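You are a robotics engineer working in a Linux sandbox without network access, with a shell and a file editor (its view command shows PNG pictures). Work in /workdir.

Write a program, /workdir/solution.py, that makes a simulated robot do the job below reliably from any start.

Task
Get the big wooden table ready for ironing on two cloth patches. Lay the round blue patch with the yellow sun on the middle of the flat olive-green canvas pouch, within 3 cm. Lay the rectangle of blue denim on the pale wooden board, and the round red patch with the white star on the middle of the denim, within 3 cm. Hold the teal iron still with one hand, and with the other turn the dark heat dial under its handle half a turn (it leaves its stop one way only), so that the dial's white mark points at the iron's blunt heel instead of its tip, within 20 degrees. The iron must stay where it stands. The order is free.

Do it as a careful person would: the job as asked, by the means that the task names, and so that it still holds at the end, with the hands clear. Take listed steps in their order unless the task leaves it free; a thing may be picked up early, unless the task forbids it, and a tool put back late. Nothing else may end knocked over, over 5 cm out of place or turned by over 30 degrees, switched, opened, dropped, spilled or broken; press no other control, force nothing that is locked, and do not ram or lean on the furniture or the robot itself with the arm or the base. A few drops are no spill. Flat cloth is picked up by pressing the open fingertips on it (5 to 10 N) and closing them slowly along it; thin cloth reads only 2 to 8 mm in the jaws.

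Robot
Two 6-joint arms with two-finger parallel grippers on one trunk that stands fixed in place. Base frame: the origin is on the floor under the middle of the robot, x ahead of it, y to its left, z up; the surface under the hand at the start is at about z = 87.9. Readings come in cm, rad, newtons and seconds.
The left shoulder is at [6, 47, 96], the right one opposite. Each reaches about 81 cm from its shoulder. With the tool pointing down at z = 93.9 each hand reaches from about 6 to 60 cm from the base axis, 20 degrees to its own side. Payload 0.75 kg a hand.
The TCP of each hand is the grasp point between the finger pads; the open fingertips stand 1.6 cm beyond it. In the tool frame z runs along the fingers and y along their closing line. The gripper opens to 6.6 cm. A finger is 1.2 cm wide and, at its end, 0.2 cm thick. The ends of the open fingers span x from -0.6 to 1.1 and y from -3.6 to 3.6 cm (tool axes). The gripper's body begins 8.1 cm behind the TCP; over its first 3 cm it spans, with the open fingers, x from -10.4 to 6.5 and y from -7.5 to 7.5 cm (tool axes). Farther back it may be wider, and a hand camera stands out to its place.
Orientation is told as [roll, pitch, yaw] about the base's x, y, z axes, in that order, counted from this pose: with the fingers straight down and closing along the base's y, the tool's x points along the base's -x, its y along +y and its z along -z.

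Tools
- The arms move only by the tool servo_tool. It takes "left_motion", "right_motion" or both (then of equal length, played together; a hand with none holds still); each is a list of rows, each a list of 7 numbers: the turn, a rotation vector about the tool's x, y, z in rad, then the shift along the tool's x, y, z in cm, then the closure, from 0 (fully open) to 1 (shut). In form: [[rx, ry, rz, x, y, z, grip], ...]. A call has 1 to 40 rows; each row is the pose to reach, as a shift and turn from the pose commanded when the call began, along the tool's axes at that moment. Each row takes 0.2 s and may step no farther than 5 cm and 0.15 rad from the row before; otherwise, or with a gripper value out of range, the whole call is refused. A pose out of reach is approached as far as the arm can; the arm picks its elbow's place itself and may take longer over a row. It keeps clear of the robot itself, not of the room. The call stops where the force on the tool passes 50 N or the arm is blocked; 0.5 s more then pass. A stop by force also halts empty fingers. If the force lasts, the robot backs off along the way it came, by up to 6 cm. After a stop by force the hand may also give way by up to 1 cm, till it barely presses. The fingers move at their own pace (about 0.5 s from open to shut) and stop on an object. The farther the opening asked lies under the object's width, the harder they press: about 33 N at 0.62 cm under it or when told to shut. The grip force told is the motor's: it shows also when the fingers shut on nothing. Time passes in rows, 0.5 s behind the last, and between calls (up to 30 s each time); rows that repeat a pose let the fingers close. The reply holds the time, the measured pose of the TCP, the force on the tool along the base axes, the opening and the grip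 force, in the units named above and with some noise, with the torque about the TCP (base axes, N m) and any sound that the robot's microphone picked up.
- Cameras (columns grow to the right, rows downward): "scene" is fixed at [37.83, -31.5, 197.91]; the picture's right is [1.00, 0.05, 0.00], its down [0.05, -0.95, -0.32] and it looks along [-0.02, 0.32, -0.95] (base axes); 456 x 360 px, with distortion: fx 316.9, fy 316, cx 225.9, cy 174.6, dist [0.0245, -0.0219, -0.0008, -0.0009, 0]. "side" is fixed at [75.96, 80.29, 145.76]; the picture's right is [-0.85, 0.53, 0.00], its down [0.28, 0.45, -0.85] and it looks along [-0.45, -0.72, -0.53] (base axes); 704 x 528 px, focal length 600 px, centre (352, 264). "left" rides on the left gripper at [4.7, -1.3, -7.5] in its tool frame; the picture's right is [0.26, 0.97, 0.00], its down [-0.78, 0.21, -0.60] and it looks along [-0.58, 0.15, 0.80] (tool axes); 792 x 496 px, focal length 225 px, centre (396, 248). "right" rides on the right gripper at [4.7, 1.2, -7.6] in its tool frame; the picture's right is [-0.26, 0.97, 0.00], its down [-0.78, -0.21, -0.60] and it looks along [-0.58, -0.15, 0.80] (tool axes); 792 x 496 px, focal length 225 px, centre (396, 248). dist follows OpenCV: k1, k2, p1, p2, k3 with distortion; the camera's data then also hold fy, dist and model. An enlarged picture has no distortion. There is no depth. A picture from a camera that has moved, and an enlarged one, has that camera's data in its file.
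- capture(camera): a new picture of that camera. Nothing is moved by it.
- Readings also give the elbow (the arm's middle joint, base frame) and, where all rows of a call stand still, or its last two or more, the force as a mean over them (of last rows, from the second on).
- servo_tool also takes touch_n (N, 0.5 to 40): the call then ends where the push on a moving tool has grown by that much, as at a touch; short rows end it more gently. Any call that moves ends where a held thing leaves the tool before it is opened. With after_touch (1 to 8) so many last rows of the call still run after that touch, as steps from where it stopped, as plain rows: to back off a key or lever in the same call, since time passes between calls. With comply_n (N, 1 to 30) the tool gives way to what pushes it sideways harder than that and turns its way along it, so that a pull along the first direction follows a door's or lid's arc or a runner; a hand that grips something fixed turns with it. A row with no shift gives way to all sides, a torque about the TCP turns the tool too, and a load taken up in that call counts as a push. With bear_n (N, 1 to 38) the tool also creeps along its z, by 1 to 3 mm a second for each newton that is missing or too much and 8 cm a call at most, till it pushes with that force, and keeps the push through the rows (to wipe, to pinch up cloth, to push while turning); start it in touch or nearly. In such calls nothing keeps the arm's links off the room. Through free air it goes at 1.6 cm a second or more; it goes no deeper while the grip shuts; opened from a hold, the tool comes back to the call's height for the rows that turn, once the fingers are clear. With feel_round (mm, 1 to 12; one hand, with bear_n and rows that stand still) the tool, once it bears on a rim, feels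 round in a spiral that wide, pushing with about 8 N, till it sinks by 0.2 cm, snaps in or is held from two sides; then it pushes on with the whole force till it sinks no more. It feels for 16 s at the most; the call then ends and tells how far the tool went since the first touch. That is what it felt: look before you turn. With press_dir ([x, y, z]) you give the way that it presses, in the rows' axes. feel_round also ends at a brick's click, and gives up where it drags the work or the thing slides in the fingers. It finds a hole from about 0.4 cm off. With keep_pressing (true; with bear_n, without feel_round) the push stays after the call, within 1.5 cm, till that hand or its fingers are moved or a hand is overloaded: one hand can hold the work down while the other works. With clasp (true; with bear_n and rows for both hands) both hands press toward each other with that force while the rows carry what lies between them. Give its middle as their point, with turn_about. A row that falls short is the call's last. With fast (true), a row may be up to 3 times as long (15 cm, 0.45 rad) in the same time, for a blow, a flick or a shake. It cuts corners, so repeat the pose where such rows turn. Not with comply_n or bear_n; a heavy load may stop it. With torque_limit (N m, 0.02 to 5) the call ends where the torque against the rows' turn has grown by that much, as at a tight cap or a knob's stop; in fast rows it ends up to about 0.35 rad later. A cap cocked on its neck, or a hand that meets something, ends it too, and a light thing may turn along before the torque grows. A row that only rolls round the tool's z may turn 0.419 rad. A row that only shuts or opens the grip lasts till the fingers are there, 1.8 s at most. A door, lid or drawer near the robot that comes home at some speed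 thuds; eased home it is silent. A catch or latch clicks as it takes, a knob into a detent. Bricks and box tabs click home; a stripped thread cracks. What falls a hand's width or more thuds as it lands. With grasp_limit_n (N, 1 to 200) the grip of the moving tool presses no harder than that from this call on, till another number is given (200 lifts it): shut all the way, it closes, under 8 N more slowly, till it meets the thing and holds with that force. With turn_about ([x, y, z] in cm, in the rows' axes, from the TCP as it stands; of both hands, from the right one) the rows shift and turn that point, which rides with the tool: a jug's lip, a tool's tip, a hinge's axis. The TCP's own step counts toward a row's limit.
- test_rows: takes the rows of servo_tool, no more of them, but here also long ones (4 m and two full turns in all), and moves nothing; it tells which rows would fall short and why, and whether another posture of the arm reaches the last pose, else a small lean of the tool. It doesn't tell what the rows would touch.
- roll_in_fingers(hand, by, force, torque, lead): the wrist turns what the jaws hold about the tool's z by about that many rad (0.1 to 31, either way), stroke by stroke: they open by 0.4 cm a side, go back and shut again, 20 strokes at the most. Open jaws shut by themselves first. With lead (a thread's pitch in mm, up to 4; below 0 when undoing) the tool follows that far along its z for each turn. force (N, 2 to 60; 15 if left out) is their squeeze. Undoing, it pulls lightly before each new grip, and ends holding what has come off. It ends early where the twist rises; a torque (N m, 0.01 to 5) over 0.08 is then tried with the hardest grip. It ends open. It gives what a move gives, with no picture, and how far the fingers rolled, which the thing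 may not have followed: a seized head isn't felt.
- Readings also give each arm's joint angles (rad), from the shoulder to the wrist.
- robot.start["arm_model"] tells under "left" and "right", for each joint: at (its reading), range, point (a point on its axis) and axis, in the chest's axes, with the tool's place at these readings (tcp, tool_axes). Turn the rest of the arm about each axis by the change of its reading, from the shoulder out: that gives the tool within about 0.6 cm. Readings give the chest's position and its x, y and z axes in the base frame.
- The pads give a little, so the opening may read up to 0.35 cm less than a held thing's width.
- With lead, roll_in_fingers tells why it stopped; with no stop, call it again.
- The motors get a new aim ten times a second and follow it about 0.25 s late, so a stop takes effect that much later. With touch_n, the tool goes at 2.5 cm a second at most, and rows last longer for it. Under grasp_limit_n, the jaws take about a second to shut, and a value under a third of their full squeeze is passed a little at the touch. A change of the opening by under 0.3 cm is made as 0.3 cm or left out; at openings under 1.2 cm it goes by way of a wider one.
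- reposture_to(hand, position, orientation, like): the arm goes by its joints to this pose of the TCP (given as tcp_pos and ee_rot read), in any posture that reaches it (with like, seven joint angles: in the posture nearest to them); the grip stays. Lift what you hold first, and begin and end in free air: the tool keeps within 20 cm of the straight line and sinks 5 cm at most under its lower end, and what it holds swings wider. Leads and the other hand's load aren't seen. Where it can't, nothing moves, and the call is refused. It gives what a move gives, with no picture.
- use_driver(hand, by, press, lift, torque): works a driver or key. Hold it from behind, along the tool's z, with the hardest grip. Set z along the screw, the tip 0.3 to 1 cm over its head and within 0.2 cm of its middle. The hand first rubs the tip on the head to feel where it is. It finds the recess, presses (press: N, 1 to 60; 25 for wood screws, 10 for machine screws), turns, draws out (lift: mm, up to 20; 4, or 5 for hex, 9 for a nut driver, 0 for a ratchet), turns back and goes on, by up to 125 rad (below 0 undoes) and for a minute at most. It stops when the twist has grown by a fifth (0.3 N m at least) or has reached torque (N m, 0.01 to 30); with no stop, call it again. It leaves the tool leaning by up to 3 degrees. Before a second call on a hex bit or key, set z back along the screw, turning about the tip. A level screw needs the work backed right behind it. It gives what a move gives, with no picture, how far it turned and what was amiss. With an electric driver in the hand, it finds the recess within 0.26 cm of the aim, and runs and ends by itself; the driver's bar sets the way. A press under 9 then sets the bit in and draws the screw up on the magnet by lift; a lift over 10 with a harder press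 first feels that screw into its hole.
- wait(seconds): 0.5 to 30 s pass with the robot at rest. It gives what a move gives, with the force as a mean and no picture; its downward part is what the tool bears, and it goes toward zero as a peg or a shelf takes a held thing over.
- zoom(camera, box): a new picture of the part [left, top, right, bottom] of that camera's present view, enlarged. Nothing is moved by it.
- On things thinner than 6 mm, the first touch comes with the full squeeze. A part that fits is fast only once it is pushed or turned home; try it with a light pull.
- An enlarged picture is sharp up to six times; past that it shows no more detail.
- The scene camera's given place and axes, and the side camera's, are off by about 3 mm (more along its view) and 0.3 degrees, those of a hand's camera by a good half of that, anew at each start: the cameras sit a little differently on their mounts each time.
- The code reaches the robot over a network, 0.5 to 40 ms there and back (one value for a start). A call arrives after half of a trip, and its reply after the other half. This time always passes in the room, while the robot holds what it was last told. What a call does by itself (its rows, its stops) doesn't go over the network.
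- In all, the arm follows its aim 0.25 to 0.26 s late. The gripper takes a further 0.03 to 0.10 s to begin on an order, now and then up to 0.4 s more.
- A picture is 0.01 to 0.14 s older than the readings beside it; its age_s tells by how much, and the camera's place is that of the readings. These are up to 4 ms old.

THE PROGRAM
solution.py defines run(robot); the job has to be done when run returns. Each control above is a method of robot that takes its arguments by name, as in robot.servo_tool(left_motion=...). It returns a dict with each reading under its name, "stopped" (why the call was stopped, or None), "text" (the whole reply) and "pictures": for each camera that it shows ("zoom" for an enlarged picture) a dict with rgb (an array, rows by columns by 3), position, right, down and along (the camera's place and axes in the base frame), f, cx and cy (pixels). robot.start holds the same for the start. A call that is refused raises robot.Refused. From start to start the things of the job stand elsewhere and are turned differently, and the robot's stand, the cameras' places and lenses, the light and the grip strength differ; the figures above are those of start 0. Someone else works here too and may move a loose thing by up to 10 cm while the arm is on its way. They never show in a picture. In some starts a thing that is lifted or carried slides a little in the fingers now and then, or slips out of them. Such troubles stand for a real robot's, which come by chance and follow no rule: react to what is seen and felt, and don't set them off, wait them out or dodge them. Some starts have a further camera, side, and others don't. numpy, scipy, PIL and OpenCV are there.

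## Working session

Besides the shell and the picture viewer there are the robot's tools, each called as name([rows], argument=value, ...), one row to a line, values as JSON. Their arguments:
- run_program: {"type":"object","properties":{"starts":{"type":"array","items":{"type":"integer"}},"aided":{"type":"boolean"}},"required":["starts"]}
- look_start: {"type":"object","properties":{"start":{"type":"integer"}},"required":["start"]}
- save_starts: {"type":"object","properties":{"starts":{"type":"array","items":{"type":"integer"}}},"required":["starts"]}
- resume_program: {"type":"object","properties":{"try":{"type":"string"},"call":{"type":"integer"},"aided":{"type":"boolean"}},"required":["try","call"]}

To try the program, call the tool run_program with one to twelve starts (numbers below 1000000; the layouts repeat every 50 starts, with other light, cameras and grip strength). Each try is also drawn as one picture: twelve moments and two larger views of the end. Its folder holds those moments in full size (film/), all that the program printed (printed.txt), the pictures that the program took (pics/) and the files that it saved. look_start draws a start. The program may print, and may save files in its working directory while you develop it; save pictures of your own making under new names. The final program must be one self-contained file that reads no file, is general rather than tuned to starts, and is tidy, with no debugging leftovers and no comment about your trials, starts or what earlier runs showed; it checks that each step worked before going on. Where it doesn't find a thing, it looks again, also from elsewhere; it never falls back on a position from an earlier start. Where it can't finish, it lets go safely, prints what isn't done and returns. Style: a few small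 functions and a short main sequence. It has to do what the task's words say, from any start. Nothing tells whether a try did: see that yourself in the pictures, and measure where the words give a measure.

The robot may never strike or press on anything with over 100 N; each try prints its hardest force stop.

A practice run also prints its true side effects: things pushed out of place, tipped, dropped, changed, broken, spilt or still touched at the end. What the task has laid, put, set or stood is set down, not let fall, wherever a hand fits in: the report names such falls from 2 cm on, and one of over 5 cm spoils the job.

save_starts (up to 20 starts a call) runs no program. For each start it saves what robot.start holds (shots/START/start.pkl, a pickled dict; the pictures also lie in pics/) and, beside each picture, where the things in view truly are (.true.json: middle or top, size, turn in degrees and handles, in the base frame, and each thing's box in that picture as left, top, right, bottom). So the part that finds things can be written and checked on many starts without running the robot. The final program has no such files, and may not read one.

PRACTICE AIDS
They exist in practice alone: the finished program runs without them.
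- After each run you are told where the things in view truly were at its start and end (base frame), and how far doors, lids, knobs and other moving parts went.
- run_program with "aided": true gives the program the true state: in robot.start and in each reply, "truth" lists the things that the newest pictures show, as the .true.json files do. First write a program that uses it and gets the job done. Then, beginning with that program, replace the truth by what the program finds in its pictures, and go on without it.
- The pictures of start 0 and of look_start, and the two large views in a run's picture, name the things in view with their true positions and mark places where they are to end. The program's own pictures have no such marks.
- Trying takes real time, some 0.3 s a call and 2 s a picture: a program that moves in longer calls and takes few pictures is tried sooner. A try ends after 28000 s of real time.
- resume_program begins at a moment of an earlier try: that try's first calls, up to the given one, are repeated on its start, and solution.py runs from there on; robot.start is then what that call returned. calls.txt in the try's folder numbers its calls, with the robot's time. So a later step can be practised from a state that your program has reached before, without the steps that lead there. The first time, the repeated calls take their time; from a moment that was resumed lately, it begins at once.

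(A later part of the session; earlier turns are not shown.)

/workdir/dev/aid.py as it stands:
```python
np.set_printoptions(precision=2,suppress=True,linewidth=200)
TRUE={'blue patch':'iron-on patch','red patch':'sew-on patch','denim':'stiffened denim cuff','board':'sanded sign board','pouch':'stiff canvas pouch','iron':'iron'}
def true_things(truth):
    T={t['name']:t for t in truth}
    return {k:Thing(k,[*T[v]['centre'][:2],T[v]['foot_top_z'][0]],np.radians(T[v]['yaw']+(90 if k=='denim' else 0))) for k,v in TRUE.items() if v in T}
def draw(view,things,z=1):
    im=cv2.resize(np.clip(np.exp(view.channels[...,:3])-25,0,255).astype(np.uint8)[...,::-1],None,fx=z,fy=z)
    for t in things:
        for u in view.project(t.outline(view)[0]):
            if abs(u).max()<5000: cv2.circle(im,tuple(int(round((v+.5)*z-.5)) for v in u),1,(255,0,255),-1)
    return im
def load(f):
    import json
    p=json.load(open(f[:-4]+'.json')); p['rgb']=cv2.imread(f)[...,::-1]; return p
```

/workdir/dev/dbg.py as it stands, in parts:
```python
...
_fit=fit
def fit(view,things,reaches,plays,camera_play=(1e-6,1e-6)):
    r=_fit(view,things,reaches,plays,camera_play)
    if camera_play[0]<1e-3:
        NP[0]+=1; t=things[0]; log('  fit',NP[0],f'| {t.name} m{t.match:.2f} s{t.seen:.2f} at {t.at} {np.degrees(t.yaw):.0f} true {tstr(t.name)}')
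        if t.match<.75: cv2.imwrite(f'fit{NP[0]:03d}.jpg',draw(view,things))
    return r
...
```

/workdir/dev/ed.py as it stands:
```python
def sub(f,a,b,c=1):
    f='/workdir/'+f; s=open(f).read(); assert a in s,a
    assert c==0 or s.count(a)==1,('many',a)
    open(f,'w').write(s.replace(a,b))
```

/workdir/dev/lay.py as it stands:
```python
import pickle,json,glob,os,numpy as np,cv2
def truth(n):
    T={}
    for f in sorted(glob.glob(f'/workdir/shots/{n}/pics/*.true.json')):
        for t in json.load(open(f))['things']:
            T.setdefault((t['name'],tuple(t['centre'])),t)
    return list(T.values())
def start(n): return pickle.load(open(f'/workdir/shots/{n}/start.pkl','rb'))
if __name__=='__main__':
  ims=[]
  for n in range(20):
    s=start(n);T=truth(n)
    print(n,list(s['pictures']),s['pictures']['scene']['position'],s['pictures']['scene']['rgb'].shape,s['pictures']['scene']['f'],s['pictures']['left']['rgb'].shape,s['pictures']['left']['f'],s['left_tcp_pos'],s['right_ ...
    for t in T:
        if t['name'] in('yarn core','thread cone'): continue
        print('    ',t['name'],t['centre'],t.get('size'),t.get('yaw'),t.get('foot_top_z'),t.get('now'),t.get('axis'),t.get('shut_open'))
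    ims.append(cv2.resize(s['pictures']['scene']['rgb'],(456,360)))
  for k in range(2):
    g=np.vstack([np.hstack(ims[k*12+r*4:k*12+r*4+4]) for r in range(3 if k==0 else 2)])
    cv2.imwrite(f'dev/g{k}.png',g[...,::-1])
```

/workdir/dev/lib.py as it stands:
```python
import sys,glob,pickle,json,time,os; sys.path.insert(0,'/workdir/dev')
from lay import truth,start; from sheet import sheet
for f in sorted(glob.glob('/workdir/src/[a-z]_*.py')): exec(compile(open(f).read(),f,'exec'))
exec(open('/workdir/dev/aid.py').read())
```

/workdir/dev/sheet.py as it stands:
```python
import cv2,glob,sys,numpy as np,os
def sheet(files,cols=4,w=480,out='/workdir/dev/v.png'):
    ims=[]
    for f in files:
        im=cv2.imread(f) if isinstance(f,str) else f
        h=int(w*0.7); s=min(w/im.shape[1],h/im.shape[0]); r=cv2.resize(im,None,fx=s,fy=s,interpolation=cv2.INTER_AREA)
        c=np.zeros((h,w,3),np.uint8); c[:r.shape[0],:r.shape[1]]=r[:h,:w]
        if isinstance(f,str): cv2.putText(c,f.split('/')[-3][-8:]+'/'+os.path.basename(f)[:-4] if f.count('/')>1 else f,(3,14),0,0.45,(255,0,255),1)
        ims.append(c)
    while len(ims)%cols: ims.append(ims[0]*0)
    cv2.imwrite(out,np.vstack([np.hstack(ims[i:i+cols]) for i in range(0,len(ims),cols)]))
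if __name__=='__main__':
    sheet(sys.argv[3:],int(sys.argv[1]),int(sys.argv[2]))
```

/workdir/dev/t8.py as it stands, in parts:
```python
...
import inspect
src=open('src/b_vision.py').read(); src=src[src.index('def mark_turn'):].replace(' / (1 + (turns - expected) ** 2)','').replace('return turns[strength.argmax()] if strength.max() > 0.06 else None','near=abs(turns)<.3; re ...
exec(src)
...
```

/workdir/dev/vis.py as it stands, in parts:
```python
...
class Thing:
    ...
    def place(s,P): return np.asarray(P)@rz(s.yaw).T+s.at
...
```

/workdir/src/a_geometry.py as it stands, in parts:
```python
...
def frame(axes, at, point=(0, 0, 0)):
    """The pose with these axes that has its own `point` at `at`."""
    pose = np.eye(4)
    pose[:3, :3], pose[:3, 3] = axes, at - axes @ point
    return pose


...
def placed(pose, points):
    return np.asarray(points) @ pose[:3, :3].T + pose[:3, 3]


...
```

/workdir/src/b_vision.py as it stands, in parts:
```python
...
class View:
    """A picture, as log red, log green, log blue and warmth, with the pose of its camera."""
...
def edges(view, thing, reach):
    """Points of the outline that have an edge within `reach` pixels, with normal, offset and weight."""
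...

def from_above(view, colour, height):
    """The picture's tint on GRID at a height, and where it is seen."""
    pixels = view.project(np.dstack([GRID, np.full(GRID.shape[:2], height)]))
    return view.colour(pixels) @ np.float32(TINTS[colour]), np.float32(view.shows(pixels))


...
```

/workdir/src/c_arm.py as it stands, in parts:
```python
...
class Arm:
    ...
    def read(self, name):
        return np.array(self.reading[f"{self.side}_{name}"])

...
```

```bash
cat /tmp/bash_jobs.1000/3ea0bb19ff95/std*
```

```text
real	14m24.745s
user	27m47.137s
sys	0m0.680s
(array([15., 17., 18., 20., 22., 25., 27., 28., 30., 32.]), array([ 6,  6,  1, 13,  9, 10,  6,  5, 15, 79]))
19 [44.  6.] -40 turn r 0.34 [72. 90.] lw 0.09 | hold [ 7.2 13.4] hd -65 dip 0.5 xz -0.2 lw 0.29 apart 2.9 t4
31 [49.  7.] 145 turn l 0.34 [ 95. 115.] lw 0.32 | hold [-5.6 11.6] hd -55 dip 0.4 xz 0.8 lw 0.27 apart 2.4 t5
32 [45. 17.] -122 turn l 0.34 [ 90. 108.] lw 0.29 | hold [11.9 10.7] hd -148 dip 0.4 xz 0.9 lw 0.53 apart 2.9 t5
43 [56.  4.] 55 turn l 0.34 [-115.  -98.] lw 0.09 | hold [-6.4 10. ] hd 20 dip 0.5 xz 0.8 lw 0.53 apart 3.1 t2
44 [38. 12.] -136 turn l 0.34 [ 95. 110.] lw 0.34 | hold [11.9 10.7] hd -134 dip 0.4 xz 0.9 lw 0.44 apart 2.8 t6
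46 [46. -2.] 146 turn l 0.34 [ 95. 115.] lw 0.26 | hold [-5.6 11.6] hd -41 dip 0.4 xz 0.8 lw 0.40 apart 2.8 t5
48 [43. 19.] -40 turn l 0.34 [-88. -72.] lw 0.36 | hold [11.8 10.7] hd 115 dip 0.4 xz 0.9 lw 0.28 apart 4.1 t6
61 [49.  5.] -45 turn r 0.34 [72. 92.] lw 0.04 | hold [-6.3  9.9] hd -45 dip 0.4 xz 0.9 lw 0.80 apart 1.6 t3
67 [45. 13.] -31 turn l 0.4 [-95. -75.] lw 0.39 | hold [11.7 10.7] hd 106 dip 0.4 xz 0.9 lw 0.30 apart 3.2 t4
70 [40.  5.] -43 turn l 0.34 [-88. -72.] lw 0.37 | hold [10.3 12.4] hd 133 dip 0.8 xz 0.5 lw 0.52 apart 3.8 t6
73 [56.  5.] -3 turn l 0.34 [-92. -72.] lw 0.23 | hold [-6.4 10. ] hd 33 dip 0.5 xz 0.8 lw 0.36 apart 1.7 t3
81 [46. 12.] -24 turn r 0.4 [ 95. 112.] lw 0.22 | hold [-6.4  9.9] hd -36 dip 0.4 xz 0.9 lw 0.35 apart 2.9 t7
86 [39. 10.] 42 turn l 0.34 [-115.  -95.] lw 0.25 | hold [-5.6 11.6] hd 48 dip 0.5 xz 0.7 lw 0.48 apart 2.7 t4
90 [44. 13.] -46 turn l 0.34 [72. 88.] lw 0.42 | hold [11.9 10.7] hd 136 dip 0.4 xz 0.9 lw 0.31 apart 2.5 t5
102 [52. 12.] -122 turn l 0.34 [ 90. 110.] lw 0.25 | hold [11.9 10.8] hd -133 dip 0.5 xz 0.9 lw 0.45 apart 2.8 t4
103 [53.  6.] -67 turn l 0.34 [72. 90.] lw 0.23 | hold [11.9 10.8] hd 142 dip 0.5 xz 0.9 lw 0.49 apart 3.1 t9
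107 [47.  5.] 53 turn l 0.34 [-92. -72.] lw 0.20 | hold [-6.4 10. ] hd 37 dip 0.5 xz 0.8 lw 0.66 apart 1.8 t3
108 [41. 22.] 128 turn r 0.34 [-88. -72.] lw 0.01 | hold [12.  10.7] hd 157 dip 0.4 xz 0.9 lw 0.46 apart 5.0 t5
111 [43. 13.] -125 turn l 0.34 [ 88. 108.] lw 0.27 | hold [11.9 10.7] hd -145 dip 0.4 xz 0.9 lw 0.55 apart 2.9 t7
112 [45. 19.] -138 turn l 0.34 [72. 92.] lw 0.30 | hold [12.  10.7] hd 153 dip 0.4 xz 0.9 lw 0.42 apart 3.2 t4
120 [46. 14.] 127 turn r 0.34 [-105.  -85.] lw 0.20 | hold [12.  10.7] hd 158 dip 0.4 xz 0.9 lw 0.67 apart 3.2 t17
121 [47.  6.] 48 turn l 0.34 [-115.  -98.] lw 0.24 | hold [-6.4  9.9] hd 27 dip 0.4 xz 0.9 lw 0.36 apart 3.3 t3
129 [44.  6.] -42 turn r 0.34 [ 98. 115.] lw 0.08 | hold [-6.4  9.9] hd -33 dip 0.4 xz 0.9 lw 0.54 apart 3.1 t4
131 [48.  6.] 53 turn l 0.34 [-115. -100.] lw 0.14 | hold [-5.6 11.6] hd 37 dip 0.5 xz 0.8 lw 0.65 apart 3.0 t3
144 [58.  4.] 105 turn r 0.34 [-95. -75.] lw 0.18 | hold [12.  10.7] hd -165 dip 0.4 xz 0.9 lw 0.47 apart 3.1 t5
148 [43. 16.] 49 turn l 0.34 [-115.  -95.] lw 0.31 | hold [-6.4 10. ] hd 26 dip 0.7 xz 0.8 lw 0.34 apart 3.2 t4
1069 solution.py
```

run_program(starts=[16,19,3], aided=true)

```text
start 16: the program ran to its end; ended at 80 s after 22 calls; force stops 0; side effects: iron is still touched; picture: runs/025_start16/film.png
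truly, at the start (base frame, cm): iron-on patch middle [36.3, 37.1, 89.1], turned -103.0 degrees; stiff canvas pouch middle [58.9, 36.6, 89.9], turned 90.0 degrees; stiffened denim cuff middle [38.6, -25.9, 89.1], turned -133.0 degrees; sanded sign board middle [58.5, -24.3, 89.9], turned -90.0 degrees; sew-on patch middle [44.5, -15.4, 89.1], turned -90.0 degrees; iron middle [44.3, -1.1, 96.5], turned -165.0 degrees; iron heat dial middle [42.8, -1.6, 96.8], turned to 0.0 degrees (shut 0.0, open 270.0)
truly, at the end (base frame, cm): iron-on patch middle [36.3, 37.1, 89.1], turned -103.0 degrees; stiff canvas pouch middle [58.9, 36.6, 89.9], turned 90.0 degrees; stiffened denim cuff middle [38.6, -25.9, 89.1], turned -133.0 degrees; sanded sign board middle [58.5, -24.3, 89.9], turned -90.0 degrees; sew-on patch middle [44.5, -15.4, 89.1], turned -90.0 degrees; iron middle [44.2, -1.2, 96.5], turned -163.0 degrees; iron heat dial middle [42.7, -1.7, 96.8], turned to 0.0 degrees (shut 0.0, open 270.0); brass tag middle [71.0, -11.0, 89.4], turned -88.0 degrees; brass tag middle [71.1, -16.2, 89.4], turned -86.0 degrees; brass tag middle [71.1, -21.4, 89.4], turned -93.0 degrees; brass tag tray middle [73.5, -16.2, 89.7], turned -90.0 degrees; thread cone middle [73.4, 2.8, 94.7], turned 27.0 degrees; brass tag middle [75.8, -11.0, 89.4], turned -88.0 degrees; brass tag middle [75.9, -16.2, 89.4], turned -89.0 degrees; brass tag middle [75.9, -21.4, 89.4], turned -89.0 degrees; thread cone middle [73.3, 11.8, 94.7], turned 114.0 degrees
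truly, parts that move: iron heat dial turns from 0 (shut) to 270 (open) degrees: 0 at the start, 0 to 0 on the way, 0 at the end
the iron is not where it was

start 19: the program ran to its end; ended at 254 s after 184 calls; force stops 0; side effects: none; picture: runs/025_start19/film.png
truly, at the start (base frame, cm): iron-on patch middle [38.9, 47.8, 87.7], turned -143.0 degrees; stiff canvas pouch middle [47.4, 35.2, 88.6], turned -174.0 degrees; stiffened denim cuff middle [36.7, -26.7, 87.7], turned -16.0 degrees; sanded sign board middle [51.1, -21.7, 88.6], turned -91.0 degrees; sew-on patch middle [34.1, -12.3, 87.7], turned 93.0 degrees; iron middle [43.8, 6.5, 95.1], turned -40.0 degrees; iron heat dial middle [44.9, 5.6, 95.5], turned to 0.0 degrees (shut 0.0, open 270.0); yarn core middle [64.9, -43.9, 90.1], turned -91.0 degrees; thread cone middle [66.8, -50.9, 93.3], turned -141.0 degrees; thread cone middle [66.4, 14.1, 93.3], turned 113.0 degrees; yarn core middle [65.0, -37.9, 90.1], turned -91.0 degrees
truly, at the end (base frame, cm): iron-on patch middle [38.9, 47.8, 87.7], turned -143.0 degrees; stiff canvas pouch middle [47.4, 35.2, 88.6], turned -174.0 degrees; stiffened denim cuff middle [36.7, -26.7, 87.7], turned -16.0 degrees; sanded sign board middle [51.1, -21.7, 88.6], turned -91.0 degrees; sew-on patch middle [34.1, -12.3, 87.7], turned 93.0 degrees; iron middle [44.2, 6.4, 95.1], turned -39.0 degrees; iron heat dial middle [45.4, 5.5, 95.5], turned to 179.7 degrees (shut 0.0, open 270.0); thread cone middle [66.4, 14.1, 93.3], turned 113.0 degrees; thread cone middle [66.3, 5.1, 93.3], turned 26.0 degrees; wound bobbin middle [65.5, 23.5, 88.5], turned -91.0 degrees; brass tag middle [63.8, -8.6, 88.1], turned -89.0 degrees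; steel bobbin middle [65.5, 27.1, 88.5], turned -91.0 degrees; bobbin dish middle [65.5, 27.1, 88.2], turned -91.0 degrees; brass tag middle [63.8, -13.8, 88.1], turned -87.0 degrees; brass tag tray middle [66.2, -13.9, 88.3], turned -91.0 degrees; steel bobbin middle [65.6, 30.7, 88.5], turned -91.0 degrees
truly, parts that move: iron heat dial turns from 0 (shut) to 270 (open) degrees: 0 at the start, 0 to 179.7 on the way, 179.7 at the end

start 3: the program ran to its end; ended at 249 s after 141 calls; force stops 0; side effects: none; picture: runs/025_start3/film.png
truly, at the start (base frame, cm): iron-on patch middle [46.1, 27.6, 87.2], turned -58.0 degrees; stiff canvas pouch middle [59.3, 35.0, 88.1], turned -91.0 degrees; stiffened denim cuff middle [42.2, -32.6, 87.2], turned -89.0 degrees; sanded sign board middle [56.9, -31.6, 88.1], turned -96.0 degrees; sew-on patch middle [44.7, -18.6, 87.2], turned -105.0 degrees; iron middle [53.6, 2.8, 94.6], turned -145.0 degrees; iron heat dial middle [52.4, 2.0, 95.0], turned to 0.0 degrees (shut 0.0, open 270.0)
truly, at the end (base frame, cm): iron-on patch middle [46.1, 27.6, 87.2], turned -58.0 degrees; stiff canvas pouch middle [59.3, 35.0, 88.1], turned -91.0 degrees; stiffened denim cuff middle [42.2, -32.6, 87.2], turned -89.0 degrees; sanded sign board middle [56.9, -31.6, 88.1], turned -96.0 degrees; sew-on patch middle [44.7, -18.6, 87.2], turned -105.0 degrees; iron middle [53.6, 2.5, 94.6], turned -147.0 degrees; iron heat dial middle [52.3, 1.7, 95.0], turned to 180.1 degrees (shut 0.0, open 270.0); thread cone middle [75.6, 2.6, 92.8], turned 108.0 degrees; wound bobbin middle [75.6, 12.0, 88.0], turned -96.0 degrees; steel bobbin middle [76.0, 15.6, 88.0], turned -96.0 degrees; bobbin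 dish middle [76.0, 15.6, 87.7], turned -96.0 degrees; thread cone middle [74.7, -6.4, 92.8], turned 20.0 degrees; steel bobbin middle [76.4, 19.2, 88.0], turned -96.0 degrees; leather label middle [73.9, 32.9, 87.2], turned -94.0 degrees; brass tag middle [70.8, -19.8, 87.6], turned -94.0 degrees; brass tag middle [70.3, -25.0, 87.6], turned -92.0 degrees
truly, parts that move: iron heat dial turns from 0 (shut) to 270 (open) degrees: 0 at the start, 0 to 180.3 on the way, 180.1 at the end
```

```bash
cd /workdir && sed -i 's#| cut -c1-${W:-210}#| sed -e ":a;N;\\$!ba;s/\\\\n err/ err/g" -e "s/ F \\\\[[^]]*\\\\]//g" | cut -c1-${W:-170}#' dev/lg && dev/lg 025_start16 | tail -4; dev/lg 025_start19 2 36 | cut -c1-125;  dev/lg 025_start3 | grep -e look | cut -c1-120 | sed -n '1~3p'; python3 dev/sheet.py 3 560 $(ls runs/025_start16/fit*.jpg | tail -2) $(ls runs/025_start19/fit*.jpg | tail -2)  $(ls runs/025_start3/fit*.jpg | tail -2)
```

```text
20 74.3 r play 40 [ 6.5 42.9 10.6 0.2] [48.58,-30.35,105.02] gap 5.3 0.1 
21 79.6 r play 24 [ 9.5 2.3 20.3 0.2] [45.42,-9.17,98.32] gap 5.3 0.0  err [ 0.3 -0.1 -1.4] [ 1 21 -5 -24 -12 -1]
 look 11 [-1.1 1. -1.6] [-2.2 -2.9 2. ] iron m0.36 s0.59 at [44.2 -1.1] 196 d0.7 true [44.2,-1.2,96.5] yaw -163.0 |tab 0.4 0.5 |pou 0.0 0.2 |blu 0.0 0.7 |red 0.9 1.0
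SETBACK the iron is not where it was
11 30.1 r play 40 [-0.2 43.7 5.4 0. ] [53.57,-33.98,110.82] gap 6.61 0.0 
12 36.0 r play 27 [23.4 10.2 15.8 0. ] [50.35,-4.62,105.05] gap 6.61 0.1  err [ 0.6 0.1 -1.5] [ 5 32 -19 -44 -1 19]
 look 9 [0.3 0.9 0.5] [ 2.7 1.8 -2.4] iron m0.79 s0.73 at [43.7 8. ] 319 d0.0 true [43.8,6.5,95.1] yaw -40.0 |tab 1.0 0.3 |po
14 37.6 r play 4 [-0.6 -1.5 2.7 0. ] [50.16,-3.51,102.49] gap 6.61 0.0  err [-0.2 -0.1 -0.2] [-1 -4 14 11 0 -9]
15 38.5 r play 2 [ 0.2 0.8 -0.3 0. ] [50.49,-3.4,102.78] gap 6.61 0.0  err [0.1 0. 0.1] [ 0 2 -8 -9 2 2]
 look 10 [-0. 0.1 -0. ] [-0.3 -0.4 -0.2] iron m0.78 s0.63 at [43.7 8.1] 319 d0.1 true [43.8,6.5,95.1] yaw -40.0 |tab 1.0 0.2 
17 40.6 r play 6 [ 0.1 -0. 4.5 0. ] [51.27,-0.09,99.77] gap 6.61 0.1  err [ 0.1 -0.1 -0. ] [-2 2 -3 0 4 -4]
18 42.5 r play 1 [0. 0. 0. 1.] [51.32,0.01,99.67] gap 3.11 18.5 
19 43.4 l play 1 [-0. 0. -0. 0.2] [21.81,64.11,115.58] gap 5.29 0.0 
20 52.2 l play 40 [ 0.3 -39.7 9.9 0.2] [50.46,36.97,106.35] gap 5.29 0.1 
21 57.9 l play 26 [ 7. -7.3 21.4 0.2] [49.5,14.7,98.27] gap 5.29 0.1  err [ 0.3 0.3 -1.3] [ 2 19 -7 27 -4 -1]
 look 11 [0.1 1.2 0.3] [ 1.3 -0. -1.9] iron m0.56 s0.57 at [43.9 8.1] 321 d0.2 true [43.9,6.6,95.1] yaw -39.0 |tab 0.3 0.6 |b
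23 60.4 l play 7 [ 2.8 -0.4 4.2 0.2] [47.7,10.12,97.66] gap 5.29 0.0  err [-0. -0. 0.] [ -1 4 -11 5 7 -7]
 look 12 [ 0.1 0.2 -0. ] [-0.2 0.1 -0.2] iron m0.52 s0.58 at [44. 8.2] 321 d0.2 true [43.9,6.6,95.1] yaw -39.0 |tab 0.2 0.6 |
25 62.3 l play 5 [0.4 0.2 3.6 0.2] [45.96,7.0,96.97] gap 5.29 0.1  err [ 0.1 -0.1 0.1] [ 0 0 -3 -2 -5 -2]
 look 13 [-0.1 0.2 -0.1] [ 0.1 0.4 -0.2] iron m0.58 s0.57 at [44.1 8.3] 320 d0.1 true [43.9,6.6,95.1] yaw -39.0 |tab 0.1 0.6 
 MARK 14 -2 exp 0 true 0.0
28 64.4 l play 5 [-0.1 0.2 -0.2 0.2] [45.8,7.21,96.94] gap 5.29 0.0  err [-0.1 0. 0. ] [ 0 0 -3 4 5 1]
 look 15 [-0.4 0.1 0. ] [ 0.2 -0.3 2. ] iron m0.58 s0.60 at [43.9 8.2] 322 d0.2 true [43.9,6.6,95.1] yaw -39.0 |tab 0.1 0.6 |
 MARK 16 0 exp -2 true 0.0
31 65.9 l play 2 [-1.7 -0.2 0.6 0.2] [45.86,7.11,96.75] gap 5.29 0.1  err [ 0. -0.1 0. ] [ 0 -2 6 -6 -6 5]
32 68.4 l play 10 [ 0. -0. -0. 0.2] [45.91,7.02,96.4] gap 5.33 1.4 
33 70.0 l play 1 [-0. 0. 0. 1.] [45.92,7.01,96.39] gap 4.09 16.5 
34 72.3 l play 9 [-0. -0.2 0.3 1. ] [46.17,6.7,96.47] gap 4.09 16.8  err [ 0. -0. -0.] [ 0 -1 3 0 -2 0]
35 73.6 l play 1 [-0. 0. 0. 0.2] [46.17,6.71,96.48] gap 5.27 0.0 
36 74.5 l play 2 [ 2.7 0.2 -0.9 0.2] [45.95,6.88,96.47] gap 5.27 0.0  err [-0.1 -0. -0.5] [-2 0 12 10 -6 13]
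37 75.4 l play 2 [ 0.3 -0.2 -0.3 0.2] [45.98,6.9,96.96] gap 5.27 0.1  err [-0.1 0.1 0. ] [ 0 -2 0 5 2 -2]
 look 17 [ 0.1 -0.2 -0.1] [ 0.1 0.4 -1.1] iron m0.59 s0.59 at [43.9 8.2] 321 d0.1 true [44.0,6.5,95.1] yaw -39.0 |tab 0.1 0.6
 MARK 18 16 exp 15 true 14.8
40 78.4 l play 9 [-0.4 0.5 -0.1 0.2] [45.86,7.4,96.67] gap 5.27 0.1  err [-0. 0.1 -0.3] [ 1 3 3 -1 1 4]
 look 19 [0.3 0.2 0.1] [ 0.1 -0.2 -0.7] iron m0.61 s0.58 at [44. 8.3] 321 d0.1 true [44.0,6.5,95.1] yaw -39.0 |tab 0.1 0.6 |b
 MARK 20 14 exp 16 true 14.8
43 79.8 l play 2 [-0.1 -0. 0.4 0.2] [45.81,7.17,96.67] gap 5.27 0.1  err [-0. 0.1 0. ] [ 0 -2 2 2 0 -6]
44 82.3 l play 10 [-1.8 0. 0.6 0.2] [45.89,6.97,96.4] gap 5.27 0.1 
45 83.9 l play 1 [ 0. -0. -0. 1.] [45.91,6.95,96.4] gap 4.03 17.1 
 look 9 [ 0.6 -0.4 0.4] [ 0.2 0.2 -1.1] iron m0.83 s0.95 at [53.8 3.7] 215 d0.1 true [53.6,2.8,94.6] yaw -145.0 |tab 0.9
 look 12 [0. 0.5 0. ] [-0.5 -0.3 0.2] iron m0.62 s0.84 at [53.9 4. ] 215 d0.5 true [53.6,2.8,94.6] yaw -145.0 |tab 0.2 0
 look 17 [0.1 0.5 0.1] [-0.1 -0.2 -1.4] iron m0.54 s0.70 at [53.4 4.5] 215 d0.5 true [53.7,2.8,94.6] yaw -145.0 |tab 0.1
 look 23 [-0.3 -0.7 -0.3] [0.6 1.7 0.5] iron m0.62 s0.66 at [53.8 4.1] 214 d0.7 true [53.8,2.6,94.6] yaw -146.0 |tab 0.1
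 look 29 [-0.1 0.1 -0.2] [-0.7 -0.4 0.7] iron m0.46 s0.62 at [53.7 3.5] 215 d0.2 true [53.7,2.6,94.6] yaw -147.0 |tab 0.
 look 35 [-0. -0.3 0.1] [-0. 0.6 0.3] iron m0.57 s0.62 at [53.6 4. ] 214 d0.3 true [53.6,2.6,94.6] yaw -147.0 |tab 0.1 0
 look 41 [ 0.1 0.8 -0.3] [-0.1 -0.1 -1.2] iron m0.50 s0.69 at [53.5 4.3] 213 d0.5 true [53.5,2.6,94.6] yaw -147.0 |tab 0
```

View /workdir/dev/v.png

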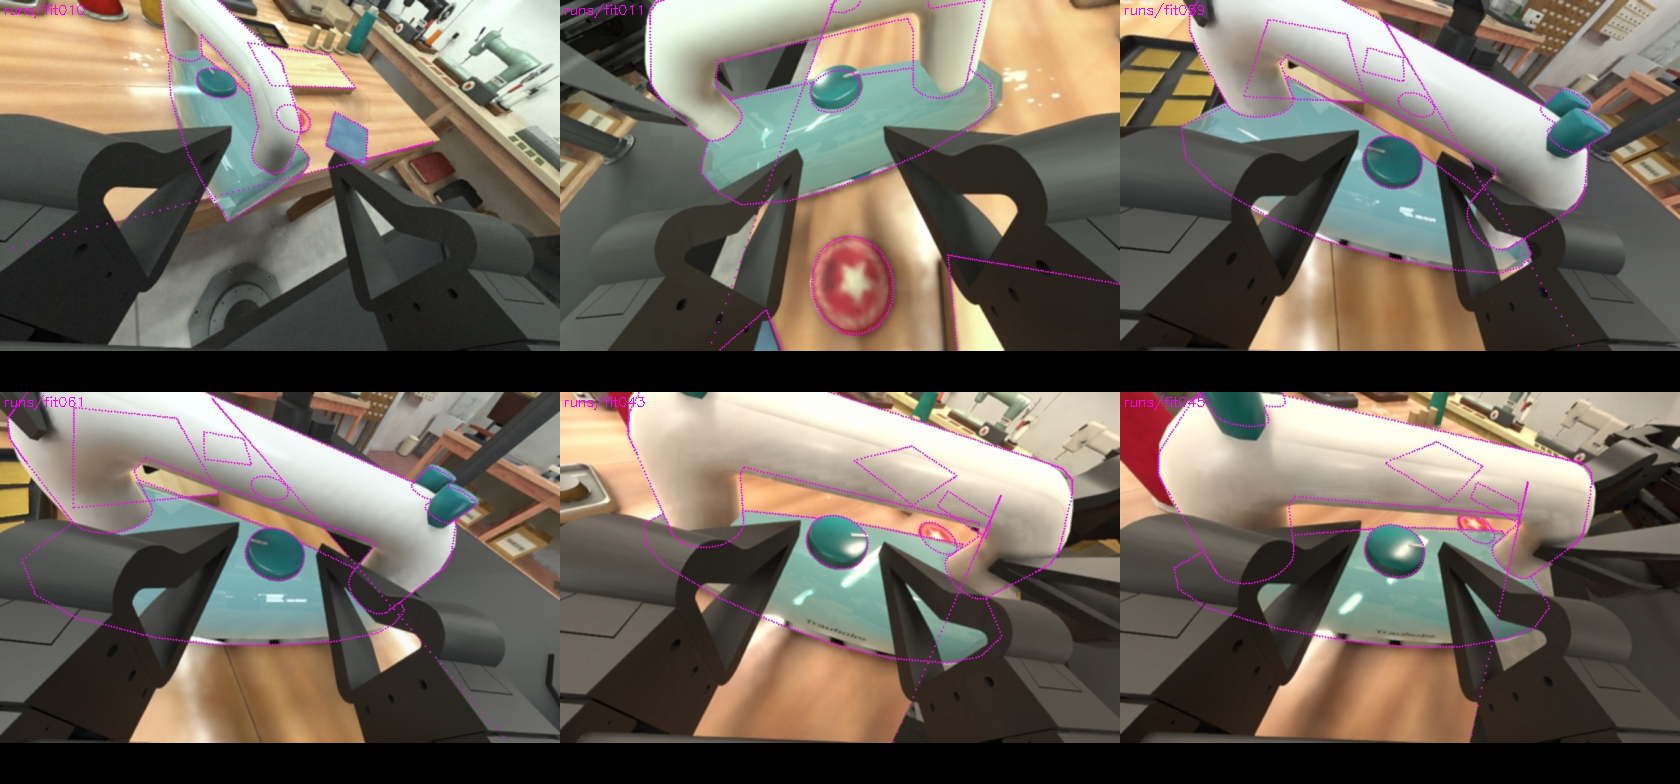

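```bash
cd /workdir && python3 - <<'E'
import sys; sys.path.insert(0,'dev')
from ed import sub
s=open('src/b_vision.py').read()
a=s.index('def fit(view'); b=s.index('def from_above')
s=s[:a]+'''def fit(view, things, reaches, plays, camera_play=(1e-6, 1e-6), nudge=np.zeros(6)):
    """Move the things and the camera, each within its play, till the outlines lie on the picture's edges.

    The camera begins `nudge` plays off its place. Returns a score for how much of the outlines has found an edge.
    """
    def move(step):
        view.pose = frame(Rotation.from_rotvec(step[3:6]).as_matrix() @ view.pose[:3, :3], view.pose[:3, 3] + step[:3])
        for thing, (x, y, yaw) in zip(things, step[6:].reshape(-1, 3)):
            thing.at, thing.yaw = thing.at + (x, y, 0), thing.yaw + yaw

    play = np.r_[np.repeat(camera_play, 3), np.outer(plays, (1, 1, 0.1)).ravel()]
    total = play * np.r_[nudge, np.zeros(3 * len(things))]
    move(total)
    for reach in reaches:
        axes, eye = view.pose[:3, :3], view.pose[:3, 3]
        equations = []
        for i, thing in enumerate(things):
            points, normals, offsets, weights = edges(view, thing, reach)
            local = (points - eye) @ axes
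            gain = normals * view.focal / local[:, 2:]
            gain = np.c_[gain, -(gain * local[:, :2]).sum(1) / local[:, 2]] @ axes.T
            rows = np.zeros((len(points), len(play)))
            rows[:, :6] = -np.c_[gain, np.cross(points - eye, gain)]
            rows[:, 6 + 3 * i:9 + 3 * i] = np.c_[gain[:, :2], np.cross(points - thing.at, gain)[:, 2]]
            equations.append((rows, offsets, weights))
        rows, offsets, weights = (np.concatenate(column) for column in zip(*equations))
        step = np.zeros(len(play))
        for scale in reach * np.array([2, 1, 0.5, 0.3, 0.3]):
            trust = weights / (1 + ((offsets - rows @ step) / scale) ** 2) ** 2 / (reach / 2) ** 2
            step = np.linalg.solve(rows.T * trust @ rows + np.diag(play ** -2),
                                   rows.T * trust @ offsets - total / play ** 2)
        total += step
        move(step)
    return trust.sum() - 0.1 * norm(total / play) ** 2


def fit_hand_view(view, things, plays):
    """The camera's pose and copies of the things, from the best of wide and narrow fits with different beginnings."""
    nudges = np.r_[np.zeros((3, 6)), 1.8 * np.eye(3, 6), -1.8 * np.eye(3, 6)]
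    fits = []
    for nudge, skipped in itertools.zip_longest(nudges, (0, 4), fillvalue=2):
        camera, *copies = map(copy.copy, (view, *things))
        score = fit(camera, copies, (60, 45, 30, 20, 12, 7, 4, 4)[skipped:], plays, (0.8, 0.035), nudge)
        fits.append((score, camera.pose, copies))
    return max(fits, key=lambda found: found[0])[1:]


'''+s[b:]
open('src/b_vision.py','w').write(s)
sub('dev/dbg.py','camera_play=(1e-6,1e-6)):\n    r=_fit(view,things,reaches,plays,camera_play)','camera_play=(1e-6,1e-6),*a):\n    r=_fit(view,things,reaches,plays,camera_play,*a)')
E
ls runs/025_start16/pics | tail -4; cat > dev/t11.py <<'E'
from lib import *
from multiprocessing import Pool
def getlook(f):
    n,pose,T,plays,res,TR=pickle.load(open(f,'rb')); d=os.path.dirname(f)
    v=View(load(glob.glob(f'{d}/pics/{n:03d}_*.png')[0])); v.pose=pose
    return v,[(Table if k=='table' else Thing)(k,a,y) for k,a,y in T],plays,res
def one(f):
    v,T,plays,res=getlook(f); t0=time.time(); p,U=fit_hand_view(v,T,plays); dt=time.time()-t0; rel=inv(U[0].pose)@p; out=[]; g=np.random.default_rng(len(f)+int(f[-7:-4]))
    for k in range(3):
        v.pose=frame(Rotation.from_rotvec(g.normal(size=3)*.03).as_matrix()@p[:3,:3],p[:3,3]+g.normal(size=3)*.9); q,W=fit_hand_view(v,T,plays)
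        out.append((norm(placed(inv(q),W[0].top)-placed(inv(p),U[0].top)),W[0].match))
    return f[5:],U[0].match,dt,out
if __name__=='__main__':
    F=sorted(sum([glob.glob(f'runs/{r}/look*.pkl') for r in sys.argv[2:]],[])); F=[f for i,f in enumerate(F) if i%int(sys.argv[1])==0 or f.endswith('011.pkl')]
    O=Pool(2).map(one,F); E=np.array([o[3] for o in O]).reshape(-1,2)
    print(len(F),'time',np.mean([o[2] for o in O]),'match',np.percentile([o[1] for o in O],[0,10,50]),'bad',(E[:,0]>.4).mean(),E[E[:,0]>.4].round(2).tolist())
E
OMP_NUM_THREADS=1 timeout 550 python3 dev/t11.py 5 '025_*' 023_start10
```

```text
019_left.json
019_left.png
028_right.json
028_right.pngmultiprocessing.pool.RemoteTraceback: 
"""
Traceback (most recent call last):
  File "/workdir/dev/t11.py", line 8, in one
    v,T,plays,res=getlook(f); t0=time.time(); p,U=fit_hand_view(v,T,plays); dt=time.time()-t0; rel=inv(U[0].pose)@p; out=[]; g=np.random.default_rng(len(f)+int(f[-7:-4]))
                  ~~~~~~~^^^
  File "/workdir/dev/t11.py", line 5, in getlook
    v=View(load(glob.glob(f'{d}/pics/{n:03d}_*.png')[0])); v.pose=pose
                ~~~~~~~~~~~~~~~~~~~~~~~~~~~~~~~~~~~~^^^
IndexError: list index out of range
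"""

The above exception was the direct cause of the following exception:

Traceback (most recent call last):
  File "/workdir/dev/t11.py", line 15, in <module>
    O=Pool(2).map(one,F); E=np.array([o[3] for o in O]).reshape(-1,2)
IndexError: list index out of range
```

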